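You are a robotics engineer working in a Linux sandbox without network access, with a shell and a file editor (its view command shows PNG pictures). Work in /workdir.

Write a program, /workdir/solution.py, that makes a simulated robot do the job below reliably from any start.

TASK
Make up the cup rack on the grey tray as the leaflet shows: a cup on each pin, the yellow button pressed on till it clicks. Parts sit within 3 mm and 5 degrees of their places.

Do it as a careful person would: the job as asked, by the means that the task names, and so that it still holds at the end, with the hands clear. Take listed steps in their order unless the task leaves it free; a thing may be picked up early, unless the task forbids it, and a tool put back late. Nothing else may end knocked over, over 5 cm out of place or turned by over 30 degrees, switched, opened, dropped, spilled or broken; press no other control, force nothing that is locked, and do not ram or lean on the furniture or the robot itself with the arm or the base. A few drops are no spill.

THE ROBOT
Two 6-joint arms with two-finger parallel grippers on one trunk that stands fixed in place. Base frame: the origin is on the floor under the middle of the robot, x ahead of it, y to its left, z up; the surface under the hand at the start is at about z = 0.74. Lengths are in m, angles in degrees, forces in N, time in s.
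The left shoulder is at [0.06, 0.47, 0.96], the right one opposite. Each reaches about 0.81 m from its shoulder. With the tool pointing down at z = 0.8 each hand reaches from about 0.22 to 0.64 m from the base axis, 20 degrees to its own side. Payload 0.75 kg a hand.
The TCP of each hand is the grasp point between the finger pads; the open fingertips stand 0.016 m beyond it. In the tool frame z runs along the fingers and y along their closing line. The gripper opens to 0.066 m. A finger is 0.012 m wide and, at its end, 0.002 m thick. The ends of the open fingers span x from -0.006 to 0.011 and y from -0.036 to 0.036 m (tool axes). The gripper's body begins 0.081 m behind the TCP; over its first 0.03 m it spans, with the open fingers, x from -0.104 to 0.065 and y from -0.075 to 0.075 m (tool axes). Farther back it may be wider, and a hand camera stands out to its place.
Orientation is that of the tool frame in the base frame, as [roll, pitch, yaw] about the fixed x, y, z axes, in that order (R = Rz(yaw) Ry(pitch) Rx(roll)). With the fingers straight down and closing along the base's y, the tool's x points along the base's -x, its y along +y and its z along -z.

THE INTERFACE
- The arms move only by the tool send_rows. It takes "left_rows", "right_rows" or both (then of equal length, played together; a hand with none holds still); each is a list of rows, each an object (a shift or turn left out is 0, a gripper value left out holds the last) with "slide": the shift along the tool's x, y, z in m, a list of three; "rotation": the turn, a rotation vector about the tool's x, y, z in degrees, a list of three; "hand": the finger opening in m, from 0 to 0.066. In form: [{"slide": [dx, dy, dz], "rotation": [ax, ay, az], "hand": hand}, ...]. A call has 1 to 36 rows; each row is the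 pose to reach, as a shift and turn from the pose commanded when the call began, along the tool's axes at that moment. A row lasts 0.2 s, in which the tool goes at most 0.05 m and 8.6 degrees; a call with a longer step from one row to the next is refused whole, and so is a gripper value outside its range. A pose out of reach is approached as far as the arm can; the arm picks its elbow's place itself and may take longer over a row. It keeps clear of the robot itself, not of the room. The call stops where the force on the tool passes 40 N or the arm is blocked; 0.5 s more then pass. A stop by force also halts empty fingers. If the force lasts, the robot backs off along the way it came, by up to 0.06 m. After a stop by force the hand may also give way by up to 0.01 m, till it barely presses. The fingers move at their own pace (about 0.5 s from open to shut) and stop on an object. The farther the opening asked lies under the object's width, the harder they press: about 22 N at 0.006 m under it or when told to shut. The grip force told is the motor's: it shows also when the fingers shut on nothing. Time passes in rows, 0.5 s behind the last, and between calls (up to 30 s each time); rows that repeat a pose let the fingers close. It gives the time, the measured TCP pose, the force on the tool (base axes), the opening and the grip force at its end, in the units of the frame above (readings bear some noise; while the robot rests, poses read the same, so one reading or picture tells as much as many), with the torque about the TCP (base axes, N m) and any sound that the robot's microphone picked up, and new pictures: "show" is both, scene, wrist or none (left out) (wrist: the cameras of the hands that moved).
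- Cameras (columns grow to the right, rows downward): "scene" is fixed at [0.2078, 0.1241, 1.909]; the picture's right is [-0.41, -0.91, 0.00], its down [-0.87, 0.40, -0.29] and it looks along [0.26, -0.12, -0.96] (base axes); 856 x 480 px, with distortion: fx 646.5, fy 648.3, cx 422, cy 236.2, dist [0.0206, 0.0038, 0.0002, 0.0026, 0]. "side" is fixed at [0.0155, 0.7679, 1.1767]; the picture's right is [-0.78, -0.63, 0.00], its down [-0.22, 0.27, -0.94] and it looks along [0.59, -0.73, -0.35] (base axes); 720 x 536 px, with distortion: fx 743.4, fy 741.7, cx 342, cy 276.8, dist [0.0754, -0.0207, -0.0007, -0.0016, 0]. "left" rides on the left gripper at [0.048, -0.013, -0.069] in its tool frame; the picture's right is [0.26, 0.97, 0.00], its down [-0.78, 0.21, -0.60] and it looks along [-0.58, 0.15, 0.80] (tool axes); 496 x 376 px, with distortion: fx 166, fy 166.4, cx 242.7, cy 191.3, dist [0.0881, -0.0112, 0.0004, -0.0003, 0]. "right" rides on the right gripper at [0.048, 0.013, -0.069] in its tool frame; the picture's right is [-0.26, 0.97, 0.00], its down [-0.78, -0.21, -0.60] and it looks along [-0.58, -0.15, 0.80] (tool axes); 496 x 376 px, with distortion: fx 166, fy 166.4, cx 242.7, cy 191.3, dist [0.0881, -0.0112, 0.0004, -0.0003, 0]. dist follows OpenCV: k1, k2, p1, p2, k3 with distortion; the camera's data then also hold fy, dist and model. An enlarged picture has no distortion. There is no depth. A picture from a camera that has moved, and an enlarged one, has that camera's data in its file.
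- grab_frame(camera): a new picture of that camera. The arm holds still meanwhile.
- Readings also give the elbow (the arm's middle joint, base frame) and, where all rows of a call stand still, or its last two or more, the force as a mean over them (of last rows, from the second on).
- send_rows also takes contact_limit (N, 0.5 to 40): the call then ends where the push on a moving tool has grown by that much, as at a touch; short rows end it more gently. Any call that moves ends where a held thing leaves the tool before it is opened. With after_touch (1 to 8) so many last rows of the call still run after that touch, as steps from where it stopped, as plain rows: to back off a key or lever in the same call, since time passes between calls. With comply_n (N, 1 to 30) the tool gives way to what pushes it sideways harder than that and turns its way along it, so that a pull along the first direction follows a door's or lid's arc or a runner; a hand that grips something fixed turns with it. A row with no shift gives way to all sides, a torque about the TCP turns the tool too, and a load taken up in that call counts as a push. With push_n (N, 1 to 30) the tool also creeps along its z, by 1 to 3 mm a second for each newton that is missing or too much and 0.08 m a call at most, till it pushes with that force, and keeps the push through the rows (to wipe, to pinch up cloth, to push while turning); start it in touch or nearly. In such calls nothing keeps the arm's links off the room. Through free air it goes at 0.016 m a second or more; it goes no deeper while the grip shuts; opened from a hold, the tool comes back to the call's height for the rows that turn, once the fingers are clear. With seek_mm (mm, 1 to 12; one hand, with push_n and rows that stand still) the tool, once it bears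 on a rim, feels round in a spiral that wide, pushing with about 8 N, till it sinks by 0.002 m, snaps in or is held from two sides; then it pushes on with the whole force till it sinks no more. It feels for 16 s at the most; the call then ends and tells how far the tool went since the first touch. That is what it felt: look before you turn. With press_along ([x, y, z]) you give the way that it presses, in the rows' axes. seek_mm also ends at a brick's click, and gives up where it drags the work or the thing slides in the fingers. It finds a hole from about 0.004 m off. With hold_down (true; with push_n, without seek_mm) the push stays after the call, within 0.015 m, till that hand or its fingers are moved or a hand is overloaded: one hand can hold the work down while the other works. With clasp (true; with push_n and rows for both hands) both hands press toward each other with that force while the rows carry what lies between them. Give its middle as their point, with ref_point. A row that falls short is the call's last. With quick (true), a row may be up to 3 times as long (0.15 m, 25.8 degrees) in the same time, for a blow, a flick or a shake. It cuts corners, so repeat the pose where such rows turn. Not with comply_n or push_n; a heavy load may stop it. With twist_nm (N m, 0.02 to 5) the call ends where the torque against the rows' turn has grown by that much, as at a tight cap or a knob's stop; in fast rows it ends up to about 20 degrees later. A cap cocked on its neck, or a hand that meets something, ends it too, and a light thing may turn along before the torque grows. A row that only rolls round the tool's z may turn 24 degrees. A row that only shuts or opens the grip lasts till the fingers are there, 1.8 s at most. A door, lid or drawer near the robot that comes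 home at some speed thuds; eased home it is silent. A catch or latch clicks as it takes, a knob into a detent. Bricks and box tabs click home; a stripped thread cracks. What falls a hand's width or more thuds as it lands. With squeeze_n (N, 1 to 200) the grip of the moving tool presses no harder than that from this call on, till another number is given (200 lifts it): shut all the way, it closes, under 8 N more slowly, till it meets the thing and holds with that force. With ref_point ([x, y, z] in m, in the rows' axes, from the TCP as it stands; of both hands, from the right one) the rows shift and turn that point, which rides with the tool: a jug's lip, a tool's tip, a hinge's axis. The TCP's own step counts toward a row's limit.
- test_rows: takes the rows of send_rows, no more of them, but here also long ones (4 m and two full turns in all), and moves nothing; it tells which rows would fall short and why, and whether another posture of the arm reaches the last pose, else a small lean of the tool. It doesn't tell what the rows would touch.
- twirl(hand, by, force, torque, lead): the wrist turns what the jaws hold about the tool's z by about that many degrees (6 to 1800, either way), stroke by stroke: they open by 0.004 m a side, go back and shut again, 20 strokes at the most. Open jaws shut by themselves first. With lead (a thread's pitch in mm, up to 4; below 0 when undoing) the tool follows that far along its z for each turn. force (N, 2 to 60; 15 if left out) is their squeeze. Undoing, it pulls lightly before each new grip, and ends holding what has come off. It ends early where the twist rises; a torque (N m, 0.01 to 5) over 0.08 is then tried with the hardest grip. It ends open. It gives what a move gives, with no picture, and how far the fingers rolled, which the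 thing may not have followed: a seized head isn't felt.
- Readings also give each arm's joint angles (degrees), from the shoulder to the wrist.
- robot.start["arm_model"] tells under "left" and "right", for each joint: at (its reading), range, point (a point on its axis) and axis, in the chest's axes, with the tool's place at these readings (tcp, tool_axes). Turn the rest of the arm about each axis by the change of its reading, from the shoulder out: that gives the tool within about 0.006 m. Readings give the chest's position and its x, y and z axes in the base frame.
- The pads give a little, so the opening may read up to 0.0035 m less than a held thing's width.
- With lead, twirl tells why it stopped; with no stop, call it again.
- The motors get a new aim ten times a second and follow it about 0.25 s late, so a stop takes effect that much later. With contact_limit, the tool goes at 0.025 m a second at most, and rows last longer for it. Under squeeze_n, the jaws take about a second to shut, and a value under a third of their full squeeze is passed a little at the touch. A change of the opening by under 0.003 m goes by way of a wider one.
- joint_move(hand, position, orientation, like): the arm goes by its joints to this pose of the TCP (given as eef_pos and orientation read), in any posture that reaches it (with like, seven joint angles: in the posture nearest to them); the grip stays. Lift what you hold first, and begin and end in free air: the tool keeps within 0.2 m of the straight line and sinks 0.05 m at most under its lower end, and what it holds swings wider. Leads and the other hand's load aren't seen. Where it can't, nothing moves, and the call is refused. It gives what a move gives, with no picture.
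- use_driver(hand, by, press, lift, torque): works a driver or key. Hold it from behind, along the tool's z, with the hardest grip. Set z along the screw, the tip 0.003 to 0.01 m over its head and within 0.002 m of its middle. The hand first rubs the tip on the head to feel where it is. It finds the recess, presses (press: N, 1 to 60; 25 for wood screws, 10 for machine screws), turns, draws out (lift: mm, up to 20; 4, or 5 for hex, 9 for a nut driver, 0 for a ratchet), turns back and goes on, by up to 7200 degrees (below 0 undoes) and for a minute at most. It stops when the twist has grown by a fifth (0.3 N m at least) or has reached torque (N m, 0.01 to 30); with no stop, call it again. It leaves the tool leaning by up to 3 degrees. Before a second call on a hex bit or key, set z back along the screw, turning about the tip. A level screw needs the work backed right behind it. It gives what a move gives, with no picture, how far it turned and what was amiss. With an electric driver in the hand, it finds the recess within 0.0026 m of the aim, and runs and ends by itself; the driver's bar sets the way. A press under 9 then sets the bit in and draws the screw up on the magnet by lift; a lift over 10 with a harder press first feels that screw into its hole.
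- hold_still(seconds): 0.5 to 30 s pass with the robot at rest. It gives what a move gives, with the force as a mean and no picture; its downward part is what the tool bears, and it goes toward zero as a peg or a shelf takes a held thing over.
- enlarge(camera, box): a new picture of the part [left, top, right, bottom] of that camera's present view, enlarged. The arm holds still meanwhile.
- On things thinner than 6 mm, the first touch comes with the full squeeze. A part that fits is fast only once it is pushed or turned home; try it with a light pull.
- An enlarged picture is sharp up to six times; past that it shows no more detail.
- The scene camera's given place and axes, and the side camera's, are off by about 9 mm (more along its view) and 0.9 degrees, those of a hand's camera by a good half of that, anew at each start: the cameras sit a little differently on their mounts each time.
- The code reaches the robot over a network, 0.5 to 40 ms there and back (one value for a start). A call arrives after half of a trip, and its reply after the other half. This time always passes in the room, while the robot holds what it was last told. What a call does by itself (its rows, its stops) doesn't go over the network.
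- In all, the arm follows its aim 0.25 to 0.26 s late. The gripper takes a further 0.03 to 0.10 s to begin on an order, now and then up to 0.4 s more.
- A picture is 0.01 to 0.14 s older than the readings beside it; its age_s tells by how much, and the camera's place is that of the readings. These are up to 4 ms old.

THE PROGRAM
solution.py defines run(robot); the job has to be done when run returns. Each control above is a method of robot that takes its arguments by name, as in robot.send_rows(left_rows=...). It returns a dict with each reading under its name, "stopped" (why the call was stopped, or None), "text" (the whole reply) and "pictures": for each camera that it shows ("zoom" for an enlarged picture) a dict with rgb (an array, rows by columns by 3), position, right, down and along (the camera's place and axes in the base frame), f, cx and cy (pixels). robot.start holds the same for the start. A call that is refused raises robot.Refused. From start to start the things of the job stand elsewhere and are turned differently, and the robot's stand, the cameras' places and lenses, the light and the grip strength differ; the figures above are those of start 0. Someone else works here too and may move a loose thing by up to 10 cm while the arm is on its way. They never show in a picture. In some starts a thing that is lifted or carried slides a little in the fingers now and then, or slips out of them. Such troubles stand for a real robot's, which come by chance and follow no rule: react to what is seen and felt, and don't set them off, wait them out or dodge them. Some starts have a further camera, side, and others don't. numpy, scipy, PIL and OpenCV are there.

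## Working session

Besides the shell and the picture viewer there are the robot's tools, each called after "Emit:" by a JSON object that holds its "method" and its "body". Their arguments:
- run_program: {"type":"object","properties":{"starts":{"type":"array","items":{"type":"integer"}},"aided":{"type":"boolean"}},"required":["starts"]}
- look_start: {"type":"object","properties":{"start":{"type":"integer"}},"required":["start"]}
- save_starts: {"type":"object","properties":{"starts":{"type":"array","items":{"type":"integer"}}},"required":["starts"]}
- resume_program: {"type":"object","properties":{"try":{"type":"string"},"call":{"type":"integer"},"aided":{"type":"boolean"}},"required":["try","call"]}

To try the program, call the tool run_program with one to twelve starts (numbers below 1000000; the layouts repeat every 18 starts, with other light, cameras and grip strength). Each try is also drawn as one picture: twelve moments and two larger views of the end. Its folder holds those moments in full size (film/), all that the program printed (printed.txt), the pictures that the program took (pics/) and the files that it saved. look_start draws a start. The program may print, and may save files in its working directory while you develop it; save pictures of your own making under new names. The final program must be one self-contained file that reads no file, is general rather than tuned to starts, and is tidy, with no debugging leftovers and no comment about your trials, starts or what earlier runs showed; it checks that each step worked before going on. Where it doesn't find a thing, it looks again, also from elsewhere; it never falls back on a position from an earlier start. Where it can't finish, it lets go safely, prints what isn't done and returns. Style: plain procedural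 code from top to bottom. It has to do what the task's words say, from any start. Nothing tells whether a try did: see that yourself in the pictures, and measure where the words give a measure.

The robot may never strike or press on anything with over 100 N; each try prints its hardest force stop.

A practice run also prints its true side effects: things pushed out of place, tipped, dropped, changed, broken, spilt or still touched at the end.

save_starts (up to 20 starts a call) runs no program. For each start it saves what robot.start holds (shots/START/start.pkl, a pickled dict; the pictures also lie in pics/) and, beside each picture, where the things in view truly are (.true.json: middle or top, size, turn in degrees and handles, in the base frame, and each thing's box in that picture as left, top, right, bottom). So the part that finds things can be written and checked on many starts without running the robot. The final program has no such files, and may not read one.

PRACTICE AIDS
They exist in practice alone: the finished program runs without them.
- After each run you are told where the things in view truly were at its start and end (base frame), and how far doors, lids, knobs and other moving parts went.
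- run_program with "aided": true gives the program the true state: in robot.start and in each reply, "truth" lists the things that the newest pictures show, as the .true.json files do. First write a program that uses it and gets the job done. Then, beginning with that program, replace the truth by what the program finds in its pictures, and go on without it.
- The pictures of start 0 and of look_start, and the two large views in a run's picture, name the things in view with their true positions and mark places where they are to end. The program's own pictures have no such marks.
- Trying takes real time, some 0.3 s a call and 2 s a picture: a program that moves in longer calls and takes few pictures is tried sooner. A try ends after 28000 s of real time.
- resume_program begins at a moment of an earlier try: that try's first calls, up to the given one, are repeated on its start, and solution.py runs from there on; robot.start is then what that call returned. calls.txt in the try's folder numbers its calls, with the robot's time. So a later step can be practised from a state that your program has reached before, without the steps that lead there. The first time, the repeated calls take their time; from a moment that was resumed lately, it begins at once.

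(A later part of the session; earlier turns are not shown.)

```bash
cd /workdir; cat src/a_geometry.py src/b_shapes.py src/c_fit.py
```

```text
"""Makes up the cup rack: bar into the tray, button onto its stud, five pins, five cups.

Every part is found by fitting the edges of its shape to the pictures. Lengths are in metres
and angles in degrees, but the shapes of the parts are written down in millimetres.
"""
from collections import Counter
from operator import itemgetter

import cv2
import numpy as np
from scipy.linalg import block_diag
from scipy.spatial import ConvexHull
from scipy.spatial.transform import Rotation

MM = 0.001
TABLE = 0.74
UP = np.array([0.0, 0.0, 1.0])
HANDS = ("left", "right")
RANDOM = np.random.default_rng(0)


# ---------------------------------------------------------------- poses

def pose(place=(0, 0, 0), axes=np.eye(3)):
    """A 4 x 4 pose, or a stack of them."""
    out = np.zeros(np.broadcast_shapes(np.shape(place)[:-1], np.shape(axes)[:-2]) + (4, 4))
    out[..., :3, :3], out[..., :3, 3], out[..., 3, 3] = axes, place, 1
    return out


def turn(order, *angles):
    angles = np.stack(np.broadcast_arrays(*angles), -1)
    turns = Rotation.from_euler(order, angles.reshape(-1, len(order)), degrees=True)
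    return turns.as_matrix().reshape(angles.shape[:-1] + (3, 3))


def inverse(frame):
    return np.linalg.inv(frame)


def carry(frame, points):
    """Points of a frame in the frame's parent; a stack of frames gives a stack of point sets."""
    place = frame[:3, 3] if frame.ndim == 2 else frame[..., None, :3, 3]
    return np.asarray(points) @ frame[..., :3, :3].swapaxes(-1, -2) + place


def shifted(frame, shift):
    return pose(frame[..., :3, 3] + shift, frame[..., :3, :3])


def raised(frame, height):
    return shifted(frame, height * UP)


def twist(step):
    """The pose for a shift and a rotation vector in radians."""
    axes = Rotation.from_rotvec(step[..., 3:].reshape(-1, 3)).as_matrix()
    return pose(step[..., :3], axes.reshape(step.shape[:-1] + (3, 3)))


def untwist(frame):
    turns = Rotation.from_matrix(frame[..., :3, :3].reshape(-1, 3, 3)).as_rotvec()
    return np.concatenate([frame[..., :3, 3], turns.reshape(frame.shape[:-2] + (3,))], -1)


def length(vectors):
    return np.linalg.norm(vectors, axis=-1)


def unit(vectors):
    return vectors / (length(vectors)[..., None] + 1e-12)


def tilt(frame):
    return np.degrees(np.arccos(np.clip(frame[2, 2], -1, 1)))


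def heading(vector):
    return np.degrees(np.arctan2(vector[1], vector[0]))


def wrapped(angle):
    return (angle + 180) % 360 - 180


# ---------------------------------------------------------------- shapes
# A shape has solids (convex, they hide things and are kept clear of) and edges. A row of the
# edges holds: point, direction, the normals of the two faces that meet there, the direction
# of the brighter side (zero where that depends on the light), weight and sample spacing.

def solid(corners):
    corners = np.asarray(corners, float) * MM
    hull = ConvexHull(corners)
    middle = (corners.min(0) + corners.max(0)) / 2
    return {"planes": np.unique(hull.equations.round(6), axis=0), "corners": corners[hull.vertices],
            "middle": middle, "radius": length(corners - middle).max()}


def box(xs, ys, zs):
    return solid([(x, y, z) for x in xs for y in ys for z in zs])


def ring(count):
    angles = (np.arange(count) + 0.5) * 2 * np.pi / count
    return np.c_[np.cos(angles), np.sin(angles), np.zeros(count)]


def drum(*profile):
    return solid(np.vstack([radius * ring(16) + z * UP for radius, z in profile]))


def edge_rows(points, *columns):
    count = len(points)
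    return np.hstack([points] + [np.broadcast_to(column, (count, np.shape(column)[-1])) for column in columns])


def line(start, end, face, other=None, bright=(0, 0, 0), weight=1.0, spacing=3.0):
    start, end = np.array(start, float), np.array(end, float)
    count = max(2, round(length(end - start) / spacing))
    points = start + (np.arange(count)[:, None] + 0.5) / count * (end - start)
    return edge_rows(points * MM, unit(end - start), face, face if other is None else other, bright,
                     [weight], [length(end - start) / count * MM])


def circle(middle, radius, face=(0, 1), other=(0, 1), bright=(0, 0), weight=1.0, count=32):
    """A level circle; the faces and the brighter side are given as (outward, upward)."""
    out = ring(count)
    return edge_rows((np.array(middle) + radius * out) * MM, np.cross(UP, out),
                     *[unit(a * out + b * UP) for a, b in (face, other, bright)],
                     [weight], [2 * np.pi * radius / count * MM])


def block_edges(half_x, half_y, height, contrast, foot_weight):
    rows = []
    for normal, along, reach, half in (((1, 0, 0), (0, 1, 0), half_x, half_y), ((0, 1, 0), (1, 0, 0), half_y, half_x)):
        for sign in (1, -1):
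            out, run = sign * np.array(normal), half * np.array(along)
            top = out * reach + height * UP
            rows.append(line(top - run, top + run, UP, out, bright=-out if contrast > 0 else (0, 0, 0)))
            rows.append(line(out * reach - run, out * reach + run, out, bright=-contrast * (out - UP),
                             weight=foot_weight))
    for x in (1, -1):
        for y in (1, -1):
            rows.append(line((x * half_x, y * half_y, 0), (x * half_x, y * half_y, height), (x, 0, 0), (0, y, 0),
                             weight=0.5))
    return rows


def shape(solids, edges, flanks=()):
    """Flanks are the (radius, z, radius, z) of round faces, whose outlines depend on the view."""
    edges = np.vstack(list(edges) + [np.zeros((0, 17))])
    return {"solids": solids, "edges": edges[edges[:, 15] > 0], "flanks": flanks}


def tray_shape():
    solids = [box((-65, 65), (-185, 185), (0, 15.6))]
    edges = block_edges(64.5, 184.5, 15.5, 1, 0)
    edges = [rows * np.r_[np.ones(15), 0.5, 1] for rows in edges]
    label = [(-60, -80, 16.3), (-44, -80, 16.3), (-44, 20, 16.3), (-60, 20, 16.3)]
    for start, end in zip(label, label[1:] + label[:1]):
        edges.append(line(start, end, UP, bright=np.cross(UP, unit(np.subtract(end, start))), spacing=2))
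    for y in (1, -1):
        solids.append(box((-26, 26), (y * 100, y * 176), (16, 20)))
        solids.append(solid([(x, y * b, z) for x in (-26, 26)
                             for b, z in ((176, 16), (176, 42), (174, 42), (171, 38), (171, 16))]))
        edges.append(line((-26, y * 176, 42), (26, y * 176, 42), UP, (0, y, 0), spacing=2))
        for x in (1, -1):
            solids.append(solid([(x * a, y * b, z) for b in (100, 171)
                                 for a, z in ((26, 16), (26, 42), (24, 42), (21, 38), (21, 16))]))
            edges.append(line((x * 26, y * 100, 42), (x * 26, y * 171, 42), UP, (x, 0, 0), spacing=2))
            edges.append(line((x * 21, y * 100, 38), (x * 21, y * 171, 38), (-x, 0, 0), bright=UP, weight=0.5))
            for b in (100, 176):
                edges.append(line((x * 26, y * b, 17), (x * 26, y * b, 41), (x, 0, 0), (0, y * np.sign(b - 150), 0),
                                  spacing=2))
            edges.append(circle((x * 52.5, y * 172.5, 16.8), 1.7, bright=(1, 0), weight=2, count=8))
    edges.append(circle((*STUD, 18), 9, weight=0.5))
    return shape(solids, edges)


def bar_shape():
    holes = [circle((0, y, 18), 6.4, bright=(1, 0)) for y in HOLES]
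    return shape([box((-20, 20), (-170, 170), (0, 18))], block_edges(20, 170, 18, -1, 0.15) + holes)


def block_shape():
    return shape([box((-52, 52), (-82, 82), (0, 30))], block_edges(52, 82, 30, 1, 0.6))


def pin_shape():
    solids = [drum((6, 0), (6, 54)), drum((12.5, 17), (12.5, 23), (11.5, 24)), drum((15, 54), (15, 58)),
              drum((8, 58), (8, 131), (7, 139), (4.8, 143))]
    edges = [circle((0, 0, 131), 8, (1, 0), (1, 0), (0, -1), weight=2),
             circle((0, 0, 143), 4.8, (0, 1), (1, 0.55), count=16),
             circle((0, 0, 58), 15, (0, 1), (1, 0), count=48), circle((0, 0, 54), 15, (1, 0), (0, -1), count=48),
             circle((0, 0, 17), 12.5, (1, 0), (0, -1), count=40)]
    flanks = [(8, 60, 8, 130), (8, 131, 7, 139), (7, 139, 4.8, 143), (6, 26, 6, 46), (12.5, 17, 12.5, 23),
              (15, 54, 15, 58)]
    return shape(solids, edges, flanks)


def cup_shape():
    bands = [(20.5, 68.5, 19.9, 87.5), (21.2, 50, 20.8, 61), (21.9, 32.5, 21.6, 43), (23.1, 4, 22.8, 25)]
    edges = [circle((0, 0, 88), 19.7, (0, 1), (1, 0), count=48), circle((0, 0, 87.2), 9.9, bright=(1, 0), count=24),
             circle((0, 0, 0.4), 20.8, (1, -0.2), (1, -0.2), count=48)]
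    return shape([drum((19.8, 88), (22.5, 4), (20.8, 0))], edges, bands)


def button_shape():
    edges = [circle((0, 0, 0), 13, (1, 0), (1, 0), count=40), circle((0, 0, 15.7), 11.6, count=40),
             circle((0, 0, 14), 13, (-1, 0.5), (-1, 0.5), count=40)]
    return shape([drum((13, 0), (13, 14), (11.5, 16))], edges, [(13, 1, 13, 14)])


def leaflet_shape():
    corners = np.array([(0, -210, 1), (0, 210, 1), (142, 210, 262), (142, -210, 262)])
    face = np.array([-0.87, 0, 0.5])
    edges = [line(start, end, face, bright=np.cross(unit(end - start), face), weight=0.3 if start[0] + end[0] > 200 else 1,
                  spacing=8) for start, end in zip(corners, np.roll(corners, -1, 0))]
    return shape([solid([*corners, (170, -210, 0), (170, 210, 0)])], edges)


def finger_shape(side):
    """One finger in the tool's axes, with the plane of its pad at y = 0."""
    def section(back, front, inner, outer, z):
        return [(x, side * y, z) for x in (back, front) for y in (inner, outer)]
    knuckle = section(-22.4, 23.2, 6.2, 27.7, -50)
    edges = [line((8.3, side * 2.8, 16), (17.8, side * 18.8, -26), (1, 0, 0), bright=(0, side, 0), spacing=1),
             line((-1.5, side * 0.9, 16), (-15, side * 4.3, -26), (0, -side, 0), bright=(-1, 0, 0), spacing=1),
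             line((-1.5, side * 0.9, 16), (8.3, side * 0.9, 16), (0, -side, 0), bright=UP, spacing=0.5)]
    return shape([solid(section(-1.5, 8.3, 0.9, 2.8, 16) + knuckle), solid(knuckle + section(-22, 22, 8, 30, -80))],
                 edges)


def palm_shape(side):
    return shape([box((-21, 21), (-78, 78), (-110, -79)), box((-32, 32), (-78, 78), (-112, -102)),
                  box((-42, 22), (-25, 25), (-215, -110)), box((-125, -40), (-30, 30), (-152, -103)),
                  box((20, 68), (-13 * side - 13, -13 * side + 13), (-101, -75))], [])


HOLES = (-140, -70, 0, 70, 140)
STUD = (-46.2, 105)
SOCKETS = ((30, -60), (30, 0), (30, 60), (-30, -30), (-30, 30))
SHAPES = {"tray": tray_shape(), "bar": bar_shape(), "block": block_shape(), "pin": pin_shape(),
          "cup": cup_shape(), "button": button_shape(), "finger+": finger_shape(1), "finger-": finger_shape(-1),
          "left": palm_shape(1), "right": palm_shape(-1), "leaflet": leaflet_shape(),
          "forearm": shape([box((-21, 21), (-52, 30), (-105, 18)), box((-20, 20), (-24, 24), (-260, -105))], []),
          "full rack": shape([box((-22, 22), (-162, 162), (38, 167))], []),
          "stand": shape([box((-300, 180), (-620, 620), (0, 100))], [])}


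# ---------------------------------------------------------------- fitting shapes to pictures
# BODIES holds everything that has a pose: parts, hands, fingers and cameras. A body's pose
# is given in the frame of its parent, or in the room's if it has none.

BODIES = {}


def add_body(name, kind, frame, parent=None):
    BODIES[name] = {"kind": kind, "pose": frame, "parent": parent}


def lineage(name):
    return [] if name is None else [name] + lineage(BODIES[name]["parent"])


def where(name):
    body = BODIES[name]
    return body["pose"] if body["parent"] is None else where(body["parent"]) @ body["pose"]


def attach(name, parent, frame=None):
    """Lets a body ride on another, from the pose in the room that it has or is given."""
    frame = where(name) if frame is None else frame
    BODIES[name].update(parent=parent, pose=frame if parent is None else inverse(where(parent)) @ frame)


def with_riders(name):
    return [other for other in BODIES if name in lineage(other)]


def named(kind):
    return [name for name, body in BODIES.items() if body["kind"] == kind]


def camera_pose(picture):
    left, _, right = np.linalg.svd(np.c_[picture["right"], picture["down"], picture["along"]])
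    return pose(picture["position"], left @ right)


def make_view(picture, camera):
    """A picture made ready for fitting; camera names the body that took it."""
    image = cv2.GaussianBlur(picture["rgb"].astype(np.float32), (0, 0), 0.7)
    image *= 110 / max(np.percentile(image, 80), 25)
    return {"image": image, "camera": camera, "size": np.array(image.shape[1::-1]),
            "f": np.array([picture["f"], picture.get("fy", picture["f"])]),
            "centre": np.array([picture["cx"], picture["cy"]]), "dist": picture.get("dist", np.zeros(5))}


def project(view, points):
    """Pixels of points given in the camera's frame; far outside for those that it cannot see."""
    flat = points[..., :2] / np.maximum(points[..., 2:], 1e-4)
    x, y = flat[..., 0], flat[..., 1]
    r2 = np.minimum(x * x + y * y, 4.0)
    k1, k2, p1, p2, k3 = view["dist"]
    bent = flat * (1 + r2 * (k1 + r2 * (k2 + r2 * k3)))[..., None]
    bent += np.stack([2 * p1 * x * y + p2 * (r2 + 2 * x * x), p1 * (r2 + 2 * y * y) + 2 * p2 * x * y], -1) \
        * (r2 < 4.0)[..., None]
    return np.clip(bent * view["f"] + view["centre"], -9999, 9999)


def in_picture(view, pixels, border=3):
    return ((pixels > border) & (pixels < view["size"] - 1 - border)).all(-1)


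def colours(image, pixels):
    flat = pixels.reshape(-1, 2).astype(np.float32)
    flat = np.vstack([flat, np.zeros((-len(flat) % 512, 2), np.float32)]).reshape(-1, 512, 2)
    found = cv2.remap(image, flat, None, cv2.INTER_LINEAR, borderMode=cv2.BORDER_REPLICATE)
    return found.reshape(-1, *image.shape[2:])[:pixels.size // 2].reshape(pixels.shape[:-1] + image.shape[2:])


def edges_seen_from(kind, eye):
    """The edges of a shape that face an eye, outlines included, in the shape's frame."""
    form = SHAPES[kind]
    rows = [form["edges"]]
    reach = max(length(eye[:2]), 1e-6)
    for r0, z0, r1, z1 in form["flanks"]:
        slope = (r0 - r1) / (z1 - z0)
        cosine = (r0 * MM - slope * (eye[2] - z0 * MM)) / reach
        if abs(cosine) < 0.95:
            for sign in (1, -1):
                angle = np.arctan2(eye[1], eye[0]) + sign * np.arccos(cosine)
                out = np.array([np.cos(angle), np.sin(angle), 0])
                rows.append(line(r0 * out + z0 * UP, r1 * out + z1 * UP, unit(eye), spacing=2))
    rows = np.vstack(rows)
    toward = unit(eye - rows[:, :3])
    return rows[np.maximum((toward * rows[:, 6:9]).sum(1), (toward * rows[:, 9:12]).sum(1)) > 0.08]


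def hidden(camera, points, owner):
    """Which points of the room lie behind some body, or within a hair of the outline of another."""
    out = np.zeros(len(points), bool)
    eye = where(camera)[:3, 3]
    for name, body in BODIES.items():
        if body["kind"] not in SHAPES or name == BODIES[camera]["parent"]:
            continue
        into = inverse(where(name))
        start = carry(into, eye)
        rays = carry(into, points) - start
        span = length(rays)
        grow = -0.4 * MM if name == owner else 1.5 * MM if name[:4] in ("left", "righ") else 0.3 * MM
        short = 1 - (0 if name == owner else 2.5 * MM) / span
        for part in SHAPES[body["kind"]]["solids"]:
            along = np.clip(rays @ (part["middle"] - start) / span ** 2, 0, 1)
            near = np.flatnonzero(~out & (length(start + along[:, None] * rays - part["middle"])
                                          < part["radius"] + 2 * MM))
            if len(near) == 0:
                continue
            planes = part["planes"]
            rate = rays[near] @ planes[:, :3].T
            rate[rate == 0] = 1e-12
            cross = (grow - planes[:, 3] - planes[:, :3] @ start) / rate
            enter = np.where(rate < 0, cross, 0).max(1)
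            leave = np.where(rate > 0, cross, 1).min(1)
            out[near] = enter < np.minimum(leave, short[near])
    return out


def samples(view, name):
    """The edge rows of a body that a view should show, thinned to one in about three pixels."""
    frame, camera = where(name), where(view["camera"])
    rows = edges_seen_from(BODIES[name]["kind"], carry(inverse(frame), camera[:3, 3]))
    into = inverse(camera) @ frame
    pixels = project(view, carry(into, rows[:, :3]))
    apart = length(project(view, carry(into, rows[:, :3] + rows[:, 3:6] * rows[:, 16:])) - pixels)
    stride = np.clip(np.floor(3 / (apart + 1e-6)), 1, 4)
    rows[:, 15] *= np.minimum(apart * stride / 3, 1.5)
    rows = rows[in_picture(view, pixels) & (np.arange(len(rows)) % stride == 0)]
    return rows[~hidden(view["camera"], carry(frame, rows[:, :3]), name)]


def in_image(view, into, rows):
    """Camera points, pixels, unit normals and the side that should be brighter, for edge rows."""
    points = carry(into, rows[:, :3])
    pixels = project(view, points)
    along = unit(project(view, points + 2e-4 * rows[:, 3:6] @ into[:3, :3].T) - pixels)
    normals = np.c_[-along[:, 1], along[:, 0]]
    brighter = project(view, points + 2e-4 * rows[:, 12:15] @ into[:3, :3].T) - pixels
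    return points, pixels, normals, np.sign((brighter * normals).sum(1))


def find_edges(view, pixels, normals, signs, reach):
    """How far along each normal the likeliest edge lies, and how clear it is (0 to 1)."""
    count = int(np.ceil(reach * 1.5)) + 2
    steps = np.arange(-count, count + 1)
    along = np.c_[normals[:, 1], -normals[:, 0]]
    grid = pixels[:, None] + steps[:, None] * normals[:, None]
    profile = sum(colours(view["image"], grid + side * along[:, None]) for side in (-1, 0, 1)) / 3
    slope = (profile[:, 2:] - profile[:, :-2]) / 2
    strength = length(slope) / np.sqrt(3) * np.sqrt(60 / (profile[:, 1:-1].mean(2) + 10))
    inner = strength[:, 1:-1]
    peak = (inner >= strength[:, :-2]) & (inner > strength[:, 2:])
    peak &= slope[:, 1:-1].sum(2) * signs[:, None] >= 0
    clear = np.clip(inner - 0.7, 0, None)
    clear = peak * clear / (clear + 2.5)
    best = (clear * np.exp(-0.5 * (steps[2:-2] / reach) ** 2)).argmax(1)
    index = np.arange(len(best))
    before, at, after = (strength[index, best + k] for k in range(3))
    offset = steps[2:-2][best] + np.clip(0.5 * (before - after) / np.minimum(before - 2 * at + after, -1e-6), -1, 1)
    return offset, clear[index, best] * in_picture(view, pixels + offset[:, None] * normals, 2)


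def slack(shift, angle):
    """How far a pose may be off, as a covariance: mm and degrees, one figure or one for each axis."""
    return np.diag((np.r_[np.broadcast_to(shift, 3) * MM, np.radians(np.broadcast_to(angle, 3))] + 1e-6) ** 2)


def slack_about(name, frame, spread):
    """A body's slack, where it is known for shifts and turns in another frame of the room."""
    local = inverse(frame) @ where(name)
    back = local[:3, :3].T
    change = np.block([[back, back @ np.cross(np.eye(3), local[:3, 3]).T], [np.zeros((3, 3)), back]])
    return change @ spread @ change.T


def edge_terms(view, name, rows, target, normals, free):
    """The pixel errors of a body's edges and how they change with the poses of the free bodies."""
    camera = where(view["camera"])
    room = carry(where(name), rows[:, :3])
    points = carry(inverse(camera), room)
    pull = normals * view["f"] / points[:, 2:]
    pull = np.c_[pull, -(pull * points[:, :2]).sum(1) / points[:, 2]] @ camera[:3, :3].T
    jacobian = np.zeros((len(rows), 6 * len(free)))
    for k, body in enumerate(free):
        sign = (body in lineage(name)) - (body in lineage(view["camera"]))
        if sign:
            frame = where(body)
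            jacobian[:, 6 * k:6 * k + 6] = sign * np.c_[pull @ frame[:3, :3],
                                                        np.cross(room - frame[:3, 3], pull) @ frame[:3, :3]]
    return ((project(view, points) - target) * normals).sum(1), jacobian


def fit(views, names, free, reaches=(4, 3, 2, 1.5, 1.5), anchors=None):
    """Moves the free bodies, within their slack, till the edges of the named ones match the views.

    Gives for each named body the weight of its edges that should show and the share that was found,
    and the slack that remains for the first free body.
    """
    anchors = {name: (anchors or {}).get(name, BODIES[name]["pose"]) for name in free}
    hessian = stiffness = np.linalg.inv(block_diag(*free.values())) if free else np.eye(6)
    for number, reach in enumerate(reaches):
        if number % 3 == 0:
            sets = [(view, name, samples(view, name)) for view in views for name in names]
            sets = [entry for entry in sets if len(entry[2])]
        found = []
        for view, name, rows in sets:
            _, pixels, normals, signs = in_image(view, inverse(where(view["camera"])) @ where(name), rows)
            offset, clear = find_edges(view, pixels, normals, signs, reach)
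            found.append((view, name, rows, pixels + offset[:, None] * normals, normals, clear))
        for _ in range(2 if free else 0):
            hessian = stiffness.copy()
            gradient = stiffness @ np.concatenate([untwist(inverse(anchors[n]) @ BODIES[n]["pose"]) for n in free])
            for view, name, rows, target, normals, clear in found:
                error, jacobian = edge_terms(view, name, rows, target, normals, free)
                weight = 0.5 * rows[:, 15] * clear / (1 + (error / (0.6 * reach)) ** 2) ** 2 / max(0.5 * reach, 1)
                hessian += jacobian.T @ (jacobian * weight[:, None])
                gradient += jacobian.T @ (weight * error)
            for name, step in zip(free, np.linalg.solve(hessian, -gradient).reshape(-1, 6)):
                BODIES[name]["pose"] = BODIES[name]["pose"] @ twist(step)
    totals = {name: np.zeros(2) for name in names}
    for view, name, rows, target, normals, clear in found:
        error = edge_terms(view, name, rows, target, normals, {})[0]
        totals[name] += rows[:, 15].sum(), rows[:, 15] @ (np.minimum(2 * clear, 1) * np.exp(-(error / 1.3) ** 2))
    matches = {name: (shown, matched / max(shown, 1e-6)) for name, (shown, matched) in totals.items()}
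    return matches, np.linalg.inv(hessian)[:6, :6]


def overall(matches):
    shown, share = np.reshape(list(matches.values()), (-1, 2)).T
    return np.sqrt(shown) @ share / (np.sqrt(shown).sum() + 0.2)


def edge_maps(view, blur):
    """For each of twelve directions, how near a clear edge lies that brightens that way."""
    if ("maps", blur) not in view:
        image = view["image"]
        across, down = (cv2.Sobel(image, -1, *order, scale=1 / 8) for order in ((1, 0), (0, 1)))
        size = np.sqrt((across ** 2 + down ** 2).mean(2) * 60 / (image.mean(2) + 10))
        angle = np.arctan2(down.sum(2), across.sum(2))
        clear = np.clip(size - 0.9, 0, None)
        clear = clear / (clear + 2.5) * (size / (cv2.dilate(size, np.ones((3, 3))) + 1e-6)) ** 2
        disc = cv2.getStructuringElement(cv2.MORPH_ELLIPSE, (2 * blur - 1, 2 * blur - 1))
        maps = np.array([cv2.GaussianBlur(cv2.dilate(clear * np.clip(np.cos(angle - k * np.pi / 6), 0, 1) ** 8, disc),
                                          (0, 0), 0.5 * blur) for k in range(12)], np.float32)
        view["maps", blur] = np.concatenate([maps, np.maximum(maps, np.roll(maps, 6, 0))])
    return view["maps", blur]


def edge_scores(view, pixels, normals, signs, weights, blur):
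    """The mean edge match of each set of pixels; the last axis but one runs along a set."""
    normals = normals * np.where(signs < 0, -1, 1)[..., None]
    layer = np.round(np.arctan2(normals[..., 1], normals[..., 0]) * 6 / np.pi).astype(int) % 12 + 12 * (signs == 0)
    spots = np.clip(np.round(pixels).astype(int), 0, view["size"] - 1)
    match = edge_maps(view, blur)[layer, spots[..., 1], spots[..., 0]] * in_picture(view, pixels, 1)
    return (match * weights).sum(-1) / weights.sum(-1)


def search(view, names, body, spread, count, tries):
    """The likeliest distinct poses of a body that may be off by the given slack."""
    camera, frame = inverse(where(view["camera"])), where(body)
    sets = [(name, samples(view, name)) for name in names]
    seen = [in_image(view, camera @ where(name), rows) + (rows[:, 15],) for name, rows in sets if len(rows)]
    if not seen:
        return []
    columns = [np.concatenate(column) for column in zip(*seen)]
    points, first, normals, signs, weights = (column[::len(column) // 200 + 1] for column in columns)
    root = np.linalg.cholesky(spread).T

    def rate(steps, blur):
        moves = twist(steps @ root)
        moves = camera @ frame @ (inverse(moves) if body in lineage(view["camera"]) else moves) @ inverse(camera @ frame)
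        pixels = project(view, carry(moves.astype(np.float32), points.astype(np.float32)))
        return edge_scores(view, pixels, normals, signs, weights, blur) - 0.002 * (steps ** 2).sum(1), pixels

    shift = np.median(length(rate(RANDOM.normal(size=(30, 6)), 2)[1] - first))
    blur = 2 if shift < 7 else 4
    steps = RANDOM.normal(size=(tries, 6)) * RANDOM.choice((0.6, 1, 1.5), (tries, 1))
    scores, pixels = map(np.concatenate, zip(*[rate(part, blur) for part in np.array_split(steps, tries // 1000 + 1)]))
    seeds = []
    for _ in range(3 * count):
        top = scores.argmax()
        step = steps[top]
        scores[length(pixels[:, ::8] - pixels[top, ::8]).mean(1) < 1.5 * blur] = -1
        for size, sharp in ((0.4, blur), (0.2, 2), (0.1, 2)):
            near = step + np.vstack([np.zeros(6), size * RANDOM.normal(size=(120, 6))])
            rating, spots = rate(near, sharp)
            step = near[rating.argmax()]
        seeds.append((rating.max(), step, spots[rating.argmax()]))
    best = []
    for _, step, spots in sorted(seeds, key=lambda seed: -seed[0]):
        if all(length(spots - other).mean() > 2 for _, other in best):
            best.append((BODIES[body]["pose"] @ twist(step @ root), spots))
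    return [frame for frame, _ in best[:count]]


def locate(views, names, free, enough=0.7, count=2, tries=2000, stray=None):
    """Like fit, but where that matches poorly, the first free body and a stray one are sought farther off."""
    anchors = {name: BODIES[name]["pose"] for name in free}
    first = next(iter(free))
    strays = [name for name in names if stray in free and stray in lineage(name)]

    def put(poses):
        for name, frame in poses.items():
            BODIES[name]["pose"] = frame

    def attempt(poses):
        put(poses)
        matches, left = fit(views, names, free, anchors=anchors)
        steps = {name: untwist(inverse(anchors[name]) @ BODIES[name]["pose"]) for name in (first, stray) if name in free}
        cost = sum(0.002 * step @ np.linalg.solve(free[name], step) for name, step in steps.items())
        return {"rating": overall(matches) - cost, "matches": matches, "left": left,
                "poses": {name: BODIES[name]["pose"] for name in free}}

    def seek(body, shown, poses):
        put(poses)
        return [attempt({**poses, body: seed}) for seed in search(views[0], shown, body, free[body], count, tries)]

    results = [attempt(anchors)]
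    if results[0]["rating"] < enough:
        results += seek(first, names, anchors)
    if strays and overall({name: max(results, key=itemgetter("rating"))["matches"][name] for name in strays}) < 0.7:
        results.sort(key=lambda result: -overall({n: m for n, m in result["matches"].items() if n not in strays}))
        results += seek(stray, strays, {**results[0]["poses"], stray: anchors[stray]})
    best = max(results, key=itemgetter("rating"))
    put(best["poses"])
    return best["matches"], best["left"]
```

```bash
cd /workdir; cat src/d_arms.py src/e_look.py
```

```text
# ---------------------------------------------------------------- the arms
# A hand is not quite where it is read. For each arm a Kalman filter learns, from the hand's own
# pictures, 24 numbers: the room's shift, six joint offsets, the hand's shift, and a local rest.
# The joints also trail their aims, by a learnt amount that depends on the way that they last moved.

SHOULDER = {"left": np.array([0.06, 0.47, 0.96]), "right": np.array([0.06, -0.47, 0.96])}
UPPER_ARM, FOREARM, HAND_LENGTH, CRANK = 0.30594, 0.3, 0.1997, 11.31
LOWEST = np.array([-150, -75, 23, -150, 12, -165])
HIGHEST = np.array([150, 67.5, 165, 150, 121, 165])
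MIRROR = np.array([-1, 1, 1, -1, 1, -1])
LAG = np.array([0, 0.55, 0, 0, 0.22, 0])
PLAY = np.array([0.22, 0.75, 0.33, 0.15, 0.22, 0.3])
GIVE = np.array([1.3, 0.23, 0.3, 1.6, 1.8, 3.0])
MIDDLE = pose((0.5, 0, TABLE))
LOCAL = slack(1.5, 0.35)
OPEN = 0.066
READING = {}
SOUNDS = []
ARMS = {}


def arm_chain(hand, joints):
    """The elbow, the wrist and the tool's pose for joint angles."""
    swing, lift, bend, *wrist_angles = np.moveaxis(joints, -1, 0)
    elbow = SHOULDER[hand] + UPPER_ARM * turn("ZY", swing, lift + CRANK)[..., 2]
    forearm = turn("ZY", swing, lift + bend)
    wrist = elbow + FOREARM * forearm[..., 2]
    axes = forearm @ turn("ZYZ", *wrist_angles)
    return elbow, wrist, pose(wrist + HAND_LENGTH * axes[..., 2], axes)


def arm_joints(hand, frame):
    """The joint angles for a tool's pose; beyond reach the elbow comes out straight."""
    wrist = frame[..., :3, 3] - HAND_LENGTH * frame[..., :3, 2] - SHOULDER[hand]
    swing = np.degrees(np.arctan2(wrist[..., 1], wrist[..., 0]))
    bend = np.arccos(np.clip((length(wrist) ** 2 - UPPER_ARM ** 2 - FOREARM ** 2) / (2 * UPPER_ARM * FOREARM), -1, 1))
    upper = np.degrees(np.arctan2(length(wrist[..., :2]), wrist[..., 2])
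                       - np.arctan2(FOREARM * np.sin(bend), UPPER_ARM + FOREARM * np.cos(bend)))
    rest = turn("ZY", swing, upper + np.degrees(bend)).swapaxes(-1, -2) @ frame[..., :3, :3]
    wrist_angles = np.degrees([np.arctan2(rest[..., 1, 2], rest[..., 0, 2]), np.arccos(np.clip(rest[..., 2, 2], -1, 1)),
                               np.arctan2(rest[..., 2, 1], -rest[..., 2, 0])])
    return np.stack([swing, upper - CRANK, np.degrees(bend) + CRANK, *wrist_angles], -1)


def error_parts(errors):
    return (MIDDLE @ twist(errors[..., :6]) @ inverse(MIDDLE), errors[..., 6:12],
            twist(errors[..., 12:18] + errors[..., 18:]))


def true_pose(hand, joints, errors=None):
    room, offsets, mount = error_parts(ARMS[hand]["errors"] if errors is None else errors)
    return room @ arm_chain(hand, joints + offsets)[2] @ mount


def joints_for(hand, frame):
    """What the joints have to read for the hand to be truly at a pose."""
    room, offsets, mount = error_parts(ARMS[hand]["errors"])
    return arm_joints(hand, inverse(room) @ frame @ inverse(mount)) - offsets


def leeway(hand, joints):
    """How many degrees the joints are from the nearest limit, or from a stretched elbow."""
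    room = np.minimum(joints - LOWEST, HIGHEST - joints).min(-1)
    return np.minimum(room, joints[..., 2] + ARMS[hand]["errors"][8] - LOWEST[2])


def sensitivity(hand, joints):
    """How the hand's pose changes with each of the 24 errors."""
    moved = true_pose(hand, joints, ARMS[hand]["errors"] + 1e-4 * np.eye(24))
    return untwist(inverse(true_pose(hand, joints)) @ moved).T / 1e-4


def hand_slack(hand, doubt):
    rates = sensitivity(hand, ARMS[hand]["joints"])
    return rates @ doubt @ rates.T


def learn(hand, seen, left):
    """Takes in that the hand was seen at a pose, with that slack left."""
    arm = ARMS[hand]
    before = hand_slack(hand, arm["doubt"])
    gain = arm["doubt"] @ sensitivity(hand, arm["joints"]).T @ np.linalg.inv(before)
    for _ in range(3):
        arm["errors"] = arm["errors"] + gain @ untwist(inverse(true_pose(hand, arm["joints"])) @ seen)
    arm["doubt"] = arm["doubt"] - gain @ (before - left) @ gain.T
    BODIES[hand]["pose"] = true_pose(hand, arm["joints"])


def loosen(hand, share):
    """Forgets a share of the local error, as the arm moves on or its load changes."""
    arm = ARMS[hand]
    keep = np.r_[np.ones(18), np.full(6, 1 - share)]
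    arm["errors"] = arm["errors"] * keep
    arm["doubt"] = arm["doubt"] * np.outer(keep, keep) + block_diag(np.zeros((18, 18)), (1 - (1 - share) ** 2) * LOCAL)


def read_pose(hand):
    return pose(READING[hand + "_eef_pos"], turn("xyz", *READING[hand + "_orientation"]))


def read_joints(hand):
    """The joint angles. They follow more finely from the tool's pose, unless the elbow is nearly straight."""
    coarse = np.delete(READING[hand + "_joint angles"], 2) * (MIRROR if hand == "left" else 1)
    return coarse if coarse[2] < 21 else arm_joints(hand, read_pose(hand))


def take(reply):
    """Notes the readings of a reply."""
    READING.update(reply)
    SOUNDS.extend(word for word in str(reply.get("heard")).replace(",", " ").split() if word in ("snap", "click", "pop"))
    for hand, arm in ARMS.items():
        joints = read_joints(hand)
        loosen(hand, 1 - np.exp(-np.abs(joints - arm["joints"]).max() / 25))
        arm["joints"] = joints
        BODIES[hand]["pose"] = true_pose(hand, joints)
        for finger, side in (("+", 1), ("-", -1)):
            BODIES[hand + finger]["pose"] = pose((0, side * READING[hand + "_grip_width"] / 2, 0))
    return reply


def set_up_arms(robot):
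    READING.update(robot.start)
    for hand in HANDS:
        frame = read_pose(hand)
        ARMS[hand] = {"joints": arm_joints(hand, frame), "aim": frame, "errors": np.zeros(24), "holds": None, "bears": 0,
                      "lag": LAG, "way": np.zeros(6), "aim known": False, "camera found": False,
                      "doubt": block_diag(slack((12, 12, 3), (0.3, 0.3, 0.8)), np.diag([1, 4, 6, 9, 9, 9]),
                                          slack(1.5, 0.6), LOCAL)}
        add_body(hand, hand, frame)
        add_body(hand + " camera", None, inverse(frame) @ camera_pose(robot.start["pictures"][hand]), hand)
        for finger in "+-":
            add_body(hand + finger, "finger" + finger, pose(), hand)
        rates = sensitivity(hand, np.array([0, 30, 70, 0, 60, 0]))[:3] * (np.arange(24) // 6 == 1)
        doubt = ARMS[hand]["doubt"]
        doubt -= doubt @ rates.T @ np.linalg.solve(rates @ doubt @ rates.T + (9 * MM) ** 2 * np.eye(3), rates @ doubt)
        ARMS[hand]["first doubt"] = doubt
    take(robot.start)


def sag(hand, joints):
    """How far the joints give way under the weight that the hand is to bear; below zero it presses down."""
    heights = arm_chain(hand, joints + 0.01 * np.eye(7, 6))[2][:, 2, 3]
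    return GIVE * ARMS[hand]["bears"] * (heights[6] - heights[:6]) / np.radians(0.01)


def aim_for(hand, joints, way):
    """What the joints have to aim at to come to rest at some angles, each moving its own way."""
    give = sag(hand, joints)
    return joints - ARMS[hand]["lag"] + way * (PLAY + 0.33 * np.abs(give)) - 1.1 * give


def standing_aim(hand):
    """The aim that keeps the arm where it is."""
    ARMS[hand]["way"] = np.eye(6)[1]
    return arm_chain(hand, aim_for(hand, ARMS[hand]["joints"], ARMS[hand]["way"]))[2]


def renew_aim(robot, hand):
    """Rows count from the arm's last aim, which can't be read; so where it isn't known, it is given outright."""
    ARMS[hand]["lag"] = LAG
    aim = standing_aim(hand)
    angles = Rotation.from_matrix(aim[:3, :3]).as_euler("xyz", degrees=True)
    try:
        reply = take(robot.joint_move(hand=hand, position=aim[:3, 3].tolist(), orientation=angles.tolist(),
                                      like=READING[hand + "_joint angles"]))
    except robot.Refused:
        return
    ARMS[hand].update({"aim": aim, "aim known": not reply["stopped"]})


def send(robot, hand, aims, width=None, **options):
    """Plays the aims as rows; tells whether they all ran."""
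    arm = ARMS[hand]
    for first in range(0, len(aims), 36):
        part = aims[first:first + 36]
        rows = [{"slide": step[:3].tolist(), "rotation": np.degrees(step[3:]).tolist()}
                for step in untwist(inverse(arm["aim"]) @ part)]
        if width is not None:
            rows = [dict(row, hand=float(np.clip(width, 0, OPEN))) for row in rows]
        reply = take(robot.send_rows(**{hand + "_rows": rows}, **options))
        arm["aim"] = part[-1]
        if reply["stopped"] or "out of reach" in reply["text"]:
            arm.update({"aim": standing_aim(hand), "aim known": False})
            return False
    return True


def follow(robot, hand, path, pace=0.04, width=None, free=True, **options):
    """Goes through a list of joint angles; `free` says that the hand ends in free air.

    A shoulder stalls if it is to lift a heavy load fast, so it is given only a small angle a row then.
    """
    arm = ARMS[hand]
    climb, pace = (0.5, min(pace, 0.025)) if arm["bears"] > 1 else (2.5, pace)
    here, way, aims = arm["joints"], arm["way"], [arm_joints(hand, arm["aim"])]
    for joints in path:
        way_before, way = way, np.where(np.abs(joints - here) > 0.04, np.sign(joints - here), way)
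        for stop, stride in [(here, 0.03)] * bool((way != way_before)[1:3].any()) + [(joints, pace)]:
            goal = aim_for(hand, stop, way)
            ends = arm_chain(hand, np.linspace(aims[-1], goal, 21))[2]
            sizes = untwist(inverse(ends[:-1]) @ ends[1:])
            count = 20 * max(length(sizes[:, :3]).max() / stride, length(sizes[:, 3:]).max() / min(0.13, 4 * stride))
            count = max(count, (aims[-1][1] - goal[1]) / climb)
            aims += list(np.linspace(aims[-1], goal, int(count) + 2)[1:])
        here = joints
    if pace > 0.02:
        rows = len(aims) - 1 - min(len(aims) - 1, 2) * np.array([0.68, 0.44, 0.26, 0.13, 0.05, 0])
        aims[max(len(aims) - 2, 1):] = np.transpose([np.interp(rows, range(len(aims)), a) for a in np.transpose(aims)])
    before = arm["joints"]
    if not send(robot, hand, arm_chain(hand, np.array(aims[1:] + [goal]))[2], width, **options):
        return False
    arm["way"] = way
    short = arm["joints"] - here
    if arm["bears"] > 3 and short[1] > 0.9:
        arm["way"] = np.r_[way[0], 0, way[2:]]
        send(robot, hand, arm_chain(hand, np.linspace(goal, aim_for(hand, arm["joints"], arm["way"]), 5)[1:])[2])
        return False
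    if free:
        arm["lag"] = arm["lag"] + np.where(np.abs(arm["joints"] - before) > 0.3, 0.7, 0.5) * short
    return True


def straight(hand, start, goal, spacing):
    """Joint angles along the straight line between two poses of the hand."""
    step = untwist(inverse(start) @ goal)
    count = int(max(length(step[:3]) / spacing, length(step[3:]) / 0.07)) + 1
    return joints_for(hand, start @ twist(np.linspace(0, 1, count + 1)[1:, None] * step))


def glide(robot, hand, goal, pace=0.015, **options):
    return follow(robot, hand, straight(hand, where(hand), goal, max(0.8 * pace, 0.008)), pace, **options)


def set_grip(robot, hand, width, **options):
    send(robot, hand, np.array([ARMS[hand]["aim"]] * 2), width, **options)
    return READING[hand + "_grip_width"]


def tool_axes(azimuth, lean, roll=0):
    """The fingers point down, leaning toward the azimuth, with the camera underneath."""
    return turn("ZXY", azimuth, roll, 180 - np.asarray(lean))


def bearing(hand, place):
    return heading(np.asarray(place) - SHOULDER[hand])


# ---------------------------------------------------------------- looking with a hand's camera

NOWHERE = pose((0, 0, -9))


def zoomed(robot, camera, view, points, least=2.0, most=3.0):
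    """An enlarged view of the part of a view in which the given points of the room lie."""
    pixels = project(view, carry(inverse(where(view["camera"])), points))
    pixels = np.clip(pixels, 0, view["size"])
    half = view["size"] / np.clip((view["size"] / (np.ptp(pixels, axis=0) + 16)).min(), least, most) / 2
    middle = np.clip((pixels.min(0) + pixels.max(0)) / 2, half, view["size"] - half)
    corners = [int(round(value)) for value in (*(middle - half), *(middle + half))]
    return make_view(take(robot.enlarge(camera=camera, box=corners))["pictures"]["zoom"], view["camera"])


def hand_views(robot, hand, points=None):
    views = [make_view(take(robot.grab_frame(camera=hand))["pictures"][hand], hand + " camera")]
    if points is not None:
        views.append(zoomed(robot, hand, views[0], points))
    return views


def fit_camera_to_fingers(view, hand):
    """Finds how the camera sits on the hand from the outline of the open fingers."""
    fingers = [hand + "+", hand + "-"]
    view = dict(view, image=np.maximum(view["image"], np.percentile(view["image"], 24, axis=(0, 1)).astype(np.float32)))
    return overall(locate([view], fingers, {hand + " camera": slack(4.5, 0.4)}, 0.93, 4, 10000)[0])


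def lost(name):
    """A thing whose place isn't known is kept far under the floor."""
    return where(name)[2, 3] < 0


def standing():
    """The things whose place is known, that are not part of the robot and not in a hand."""
    return [name for name in BODIES if BODIES[name]["kind"] in SHAPES and lineage(name)[-1] not in HANDS and not lost(name)]


def in_sight(view):
    """The parts that a view should show well enough to go by, each with the slack that it has."""
    slacks = {}
    for name in standing():
        if name not in ("leaflet", "stand") and samples(view, name)[:, 15].sum() > 6:
            give = 0.3 if BODIES[name]["parent"] else 0.8 if name == "tray" else 1.5
            slacks[name] = slack((give, give, 0), (0, 0, 0.3 * give))
    return slacks


def sight(hand, views, stray=None, spread=None):
    """Finds the hand's true pose among the things around it; a stray one may be off by `spread`.

    Gives how well each thing matched, or nothing where the hand wasn't found.
    """
    arm, slacks = ARMS[hand], in_sight(views[0])
    if sum(samples(view, name)[:, 15].sum() for view in views for name in slacks) < 60:
        return {}
    before = {name: BODIES[name]["pose"] for name in [hand, *slacks]}
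    if stray in slacks:
        slacks[stray] = spread
    for doubt in (arm["doubt"], arm["doubt"] + arm["first doubt"]):
        free = {hand: hand_slack(hand, doubt) + slack(0.3, 0.08), **slacks}
        wide = np.trace(free[hand][:3, :3]) > (9 * MM) ** 2
        matches, left = locate(views, list(slacks), free, *((0.85, 4, 16000) if wide else (0.7, 2, 3000)), stray)
        worst = min(matches, key=lambda name: matches[name][1] - 0.3 * (name == stray))
        rest = {name: match for name, match in matches.items() if name != worst}
        if overall(matches) > 0.6 or overall(rest) > 0.68 and sum(shown for shown, _ in rest.values()) > 60:
            arm["doubt"] = doubt
            learn(hand, where(hand), left + slack(0.2, 0.05))
            if matches[worst][1] < 0.45:
                BODIES[worst]["pose"] = before[worst]
            return matches
        for name in before:
            BODIES[name]["pose"] = before[name]
    return {}
```

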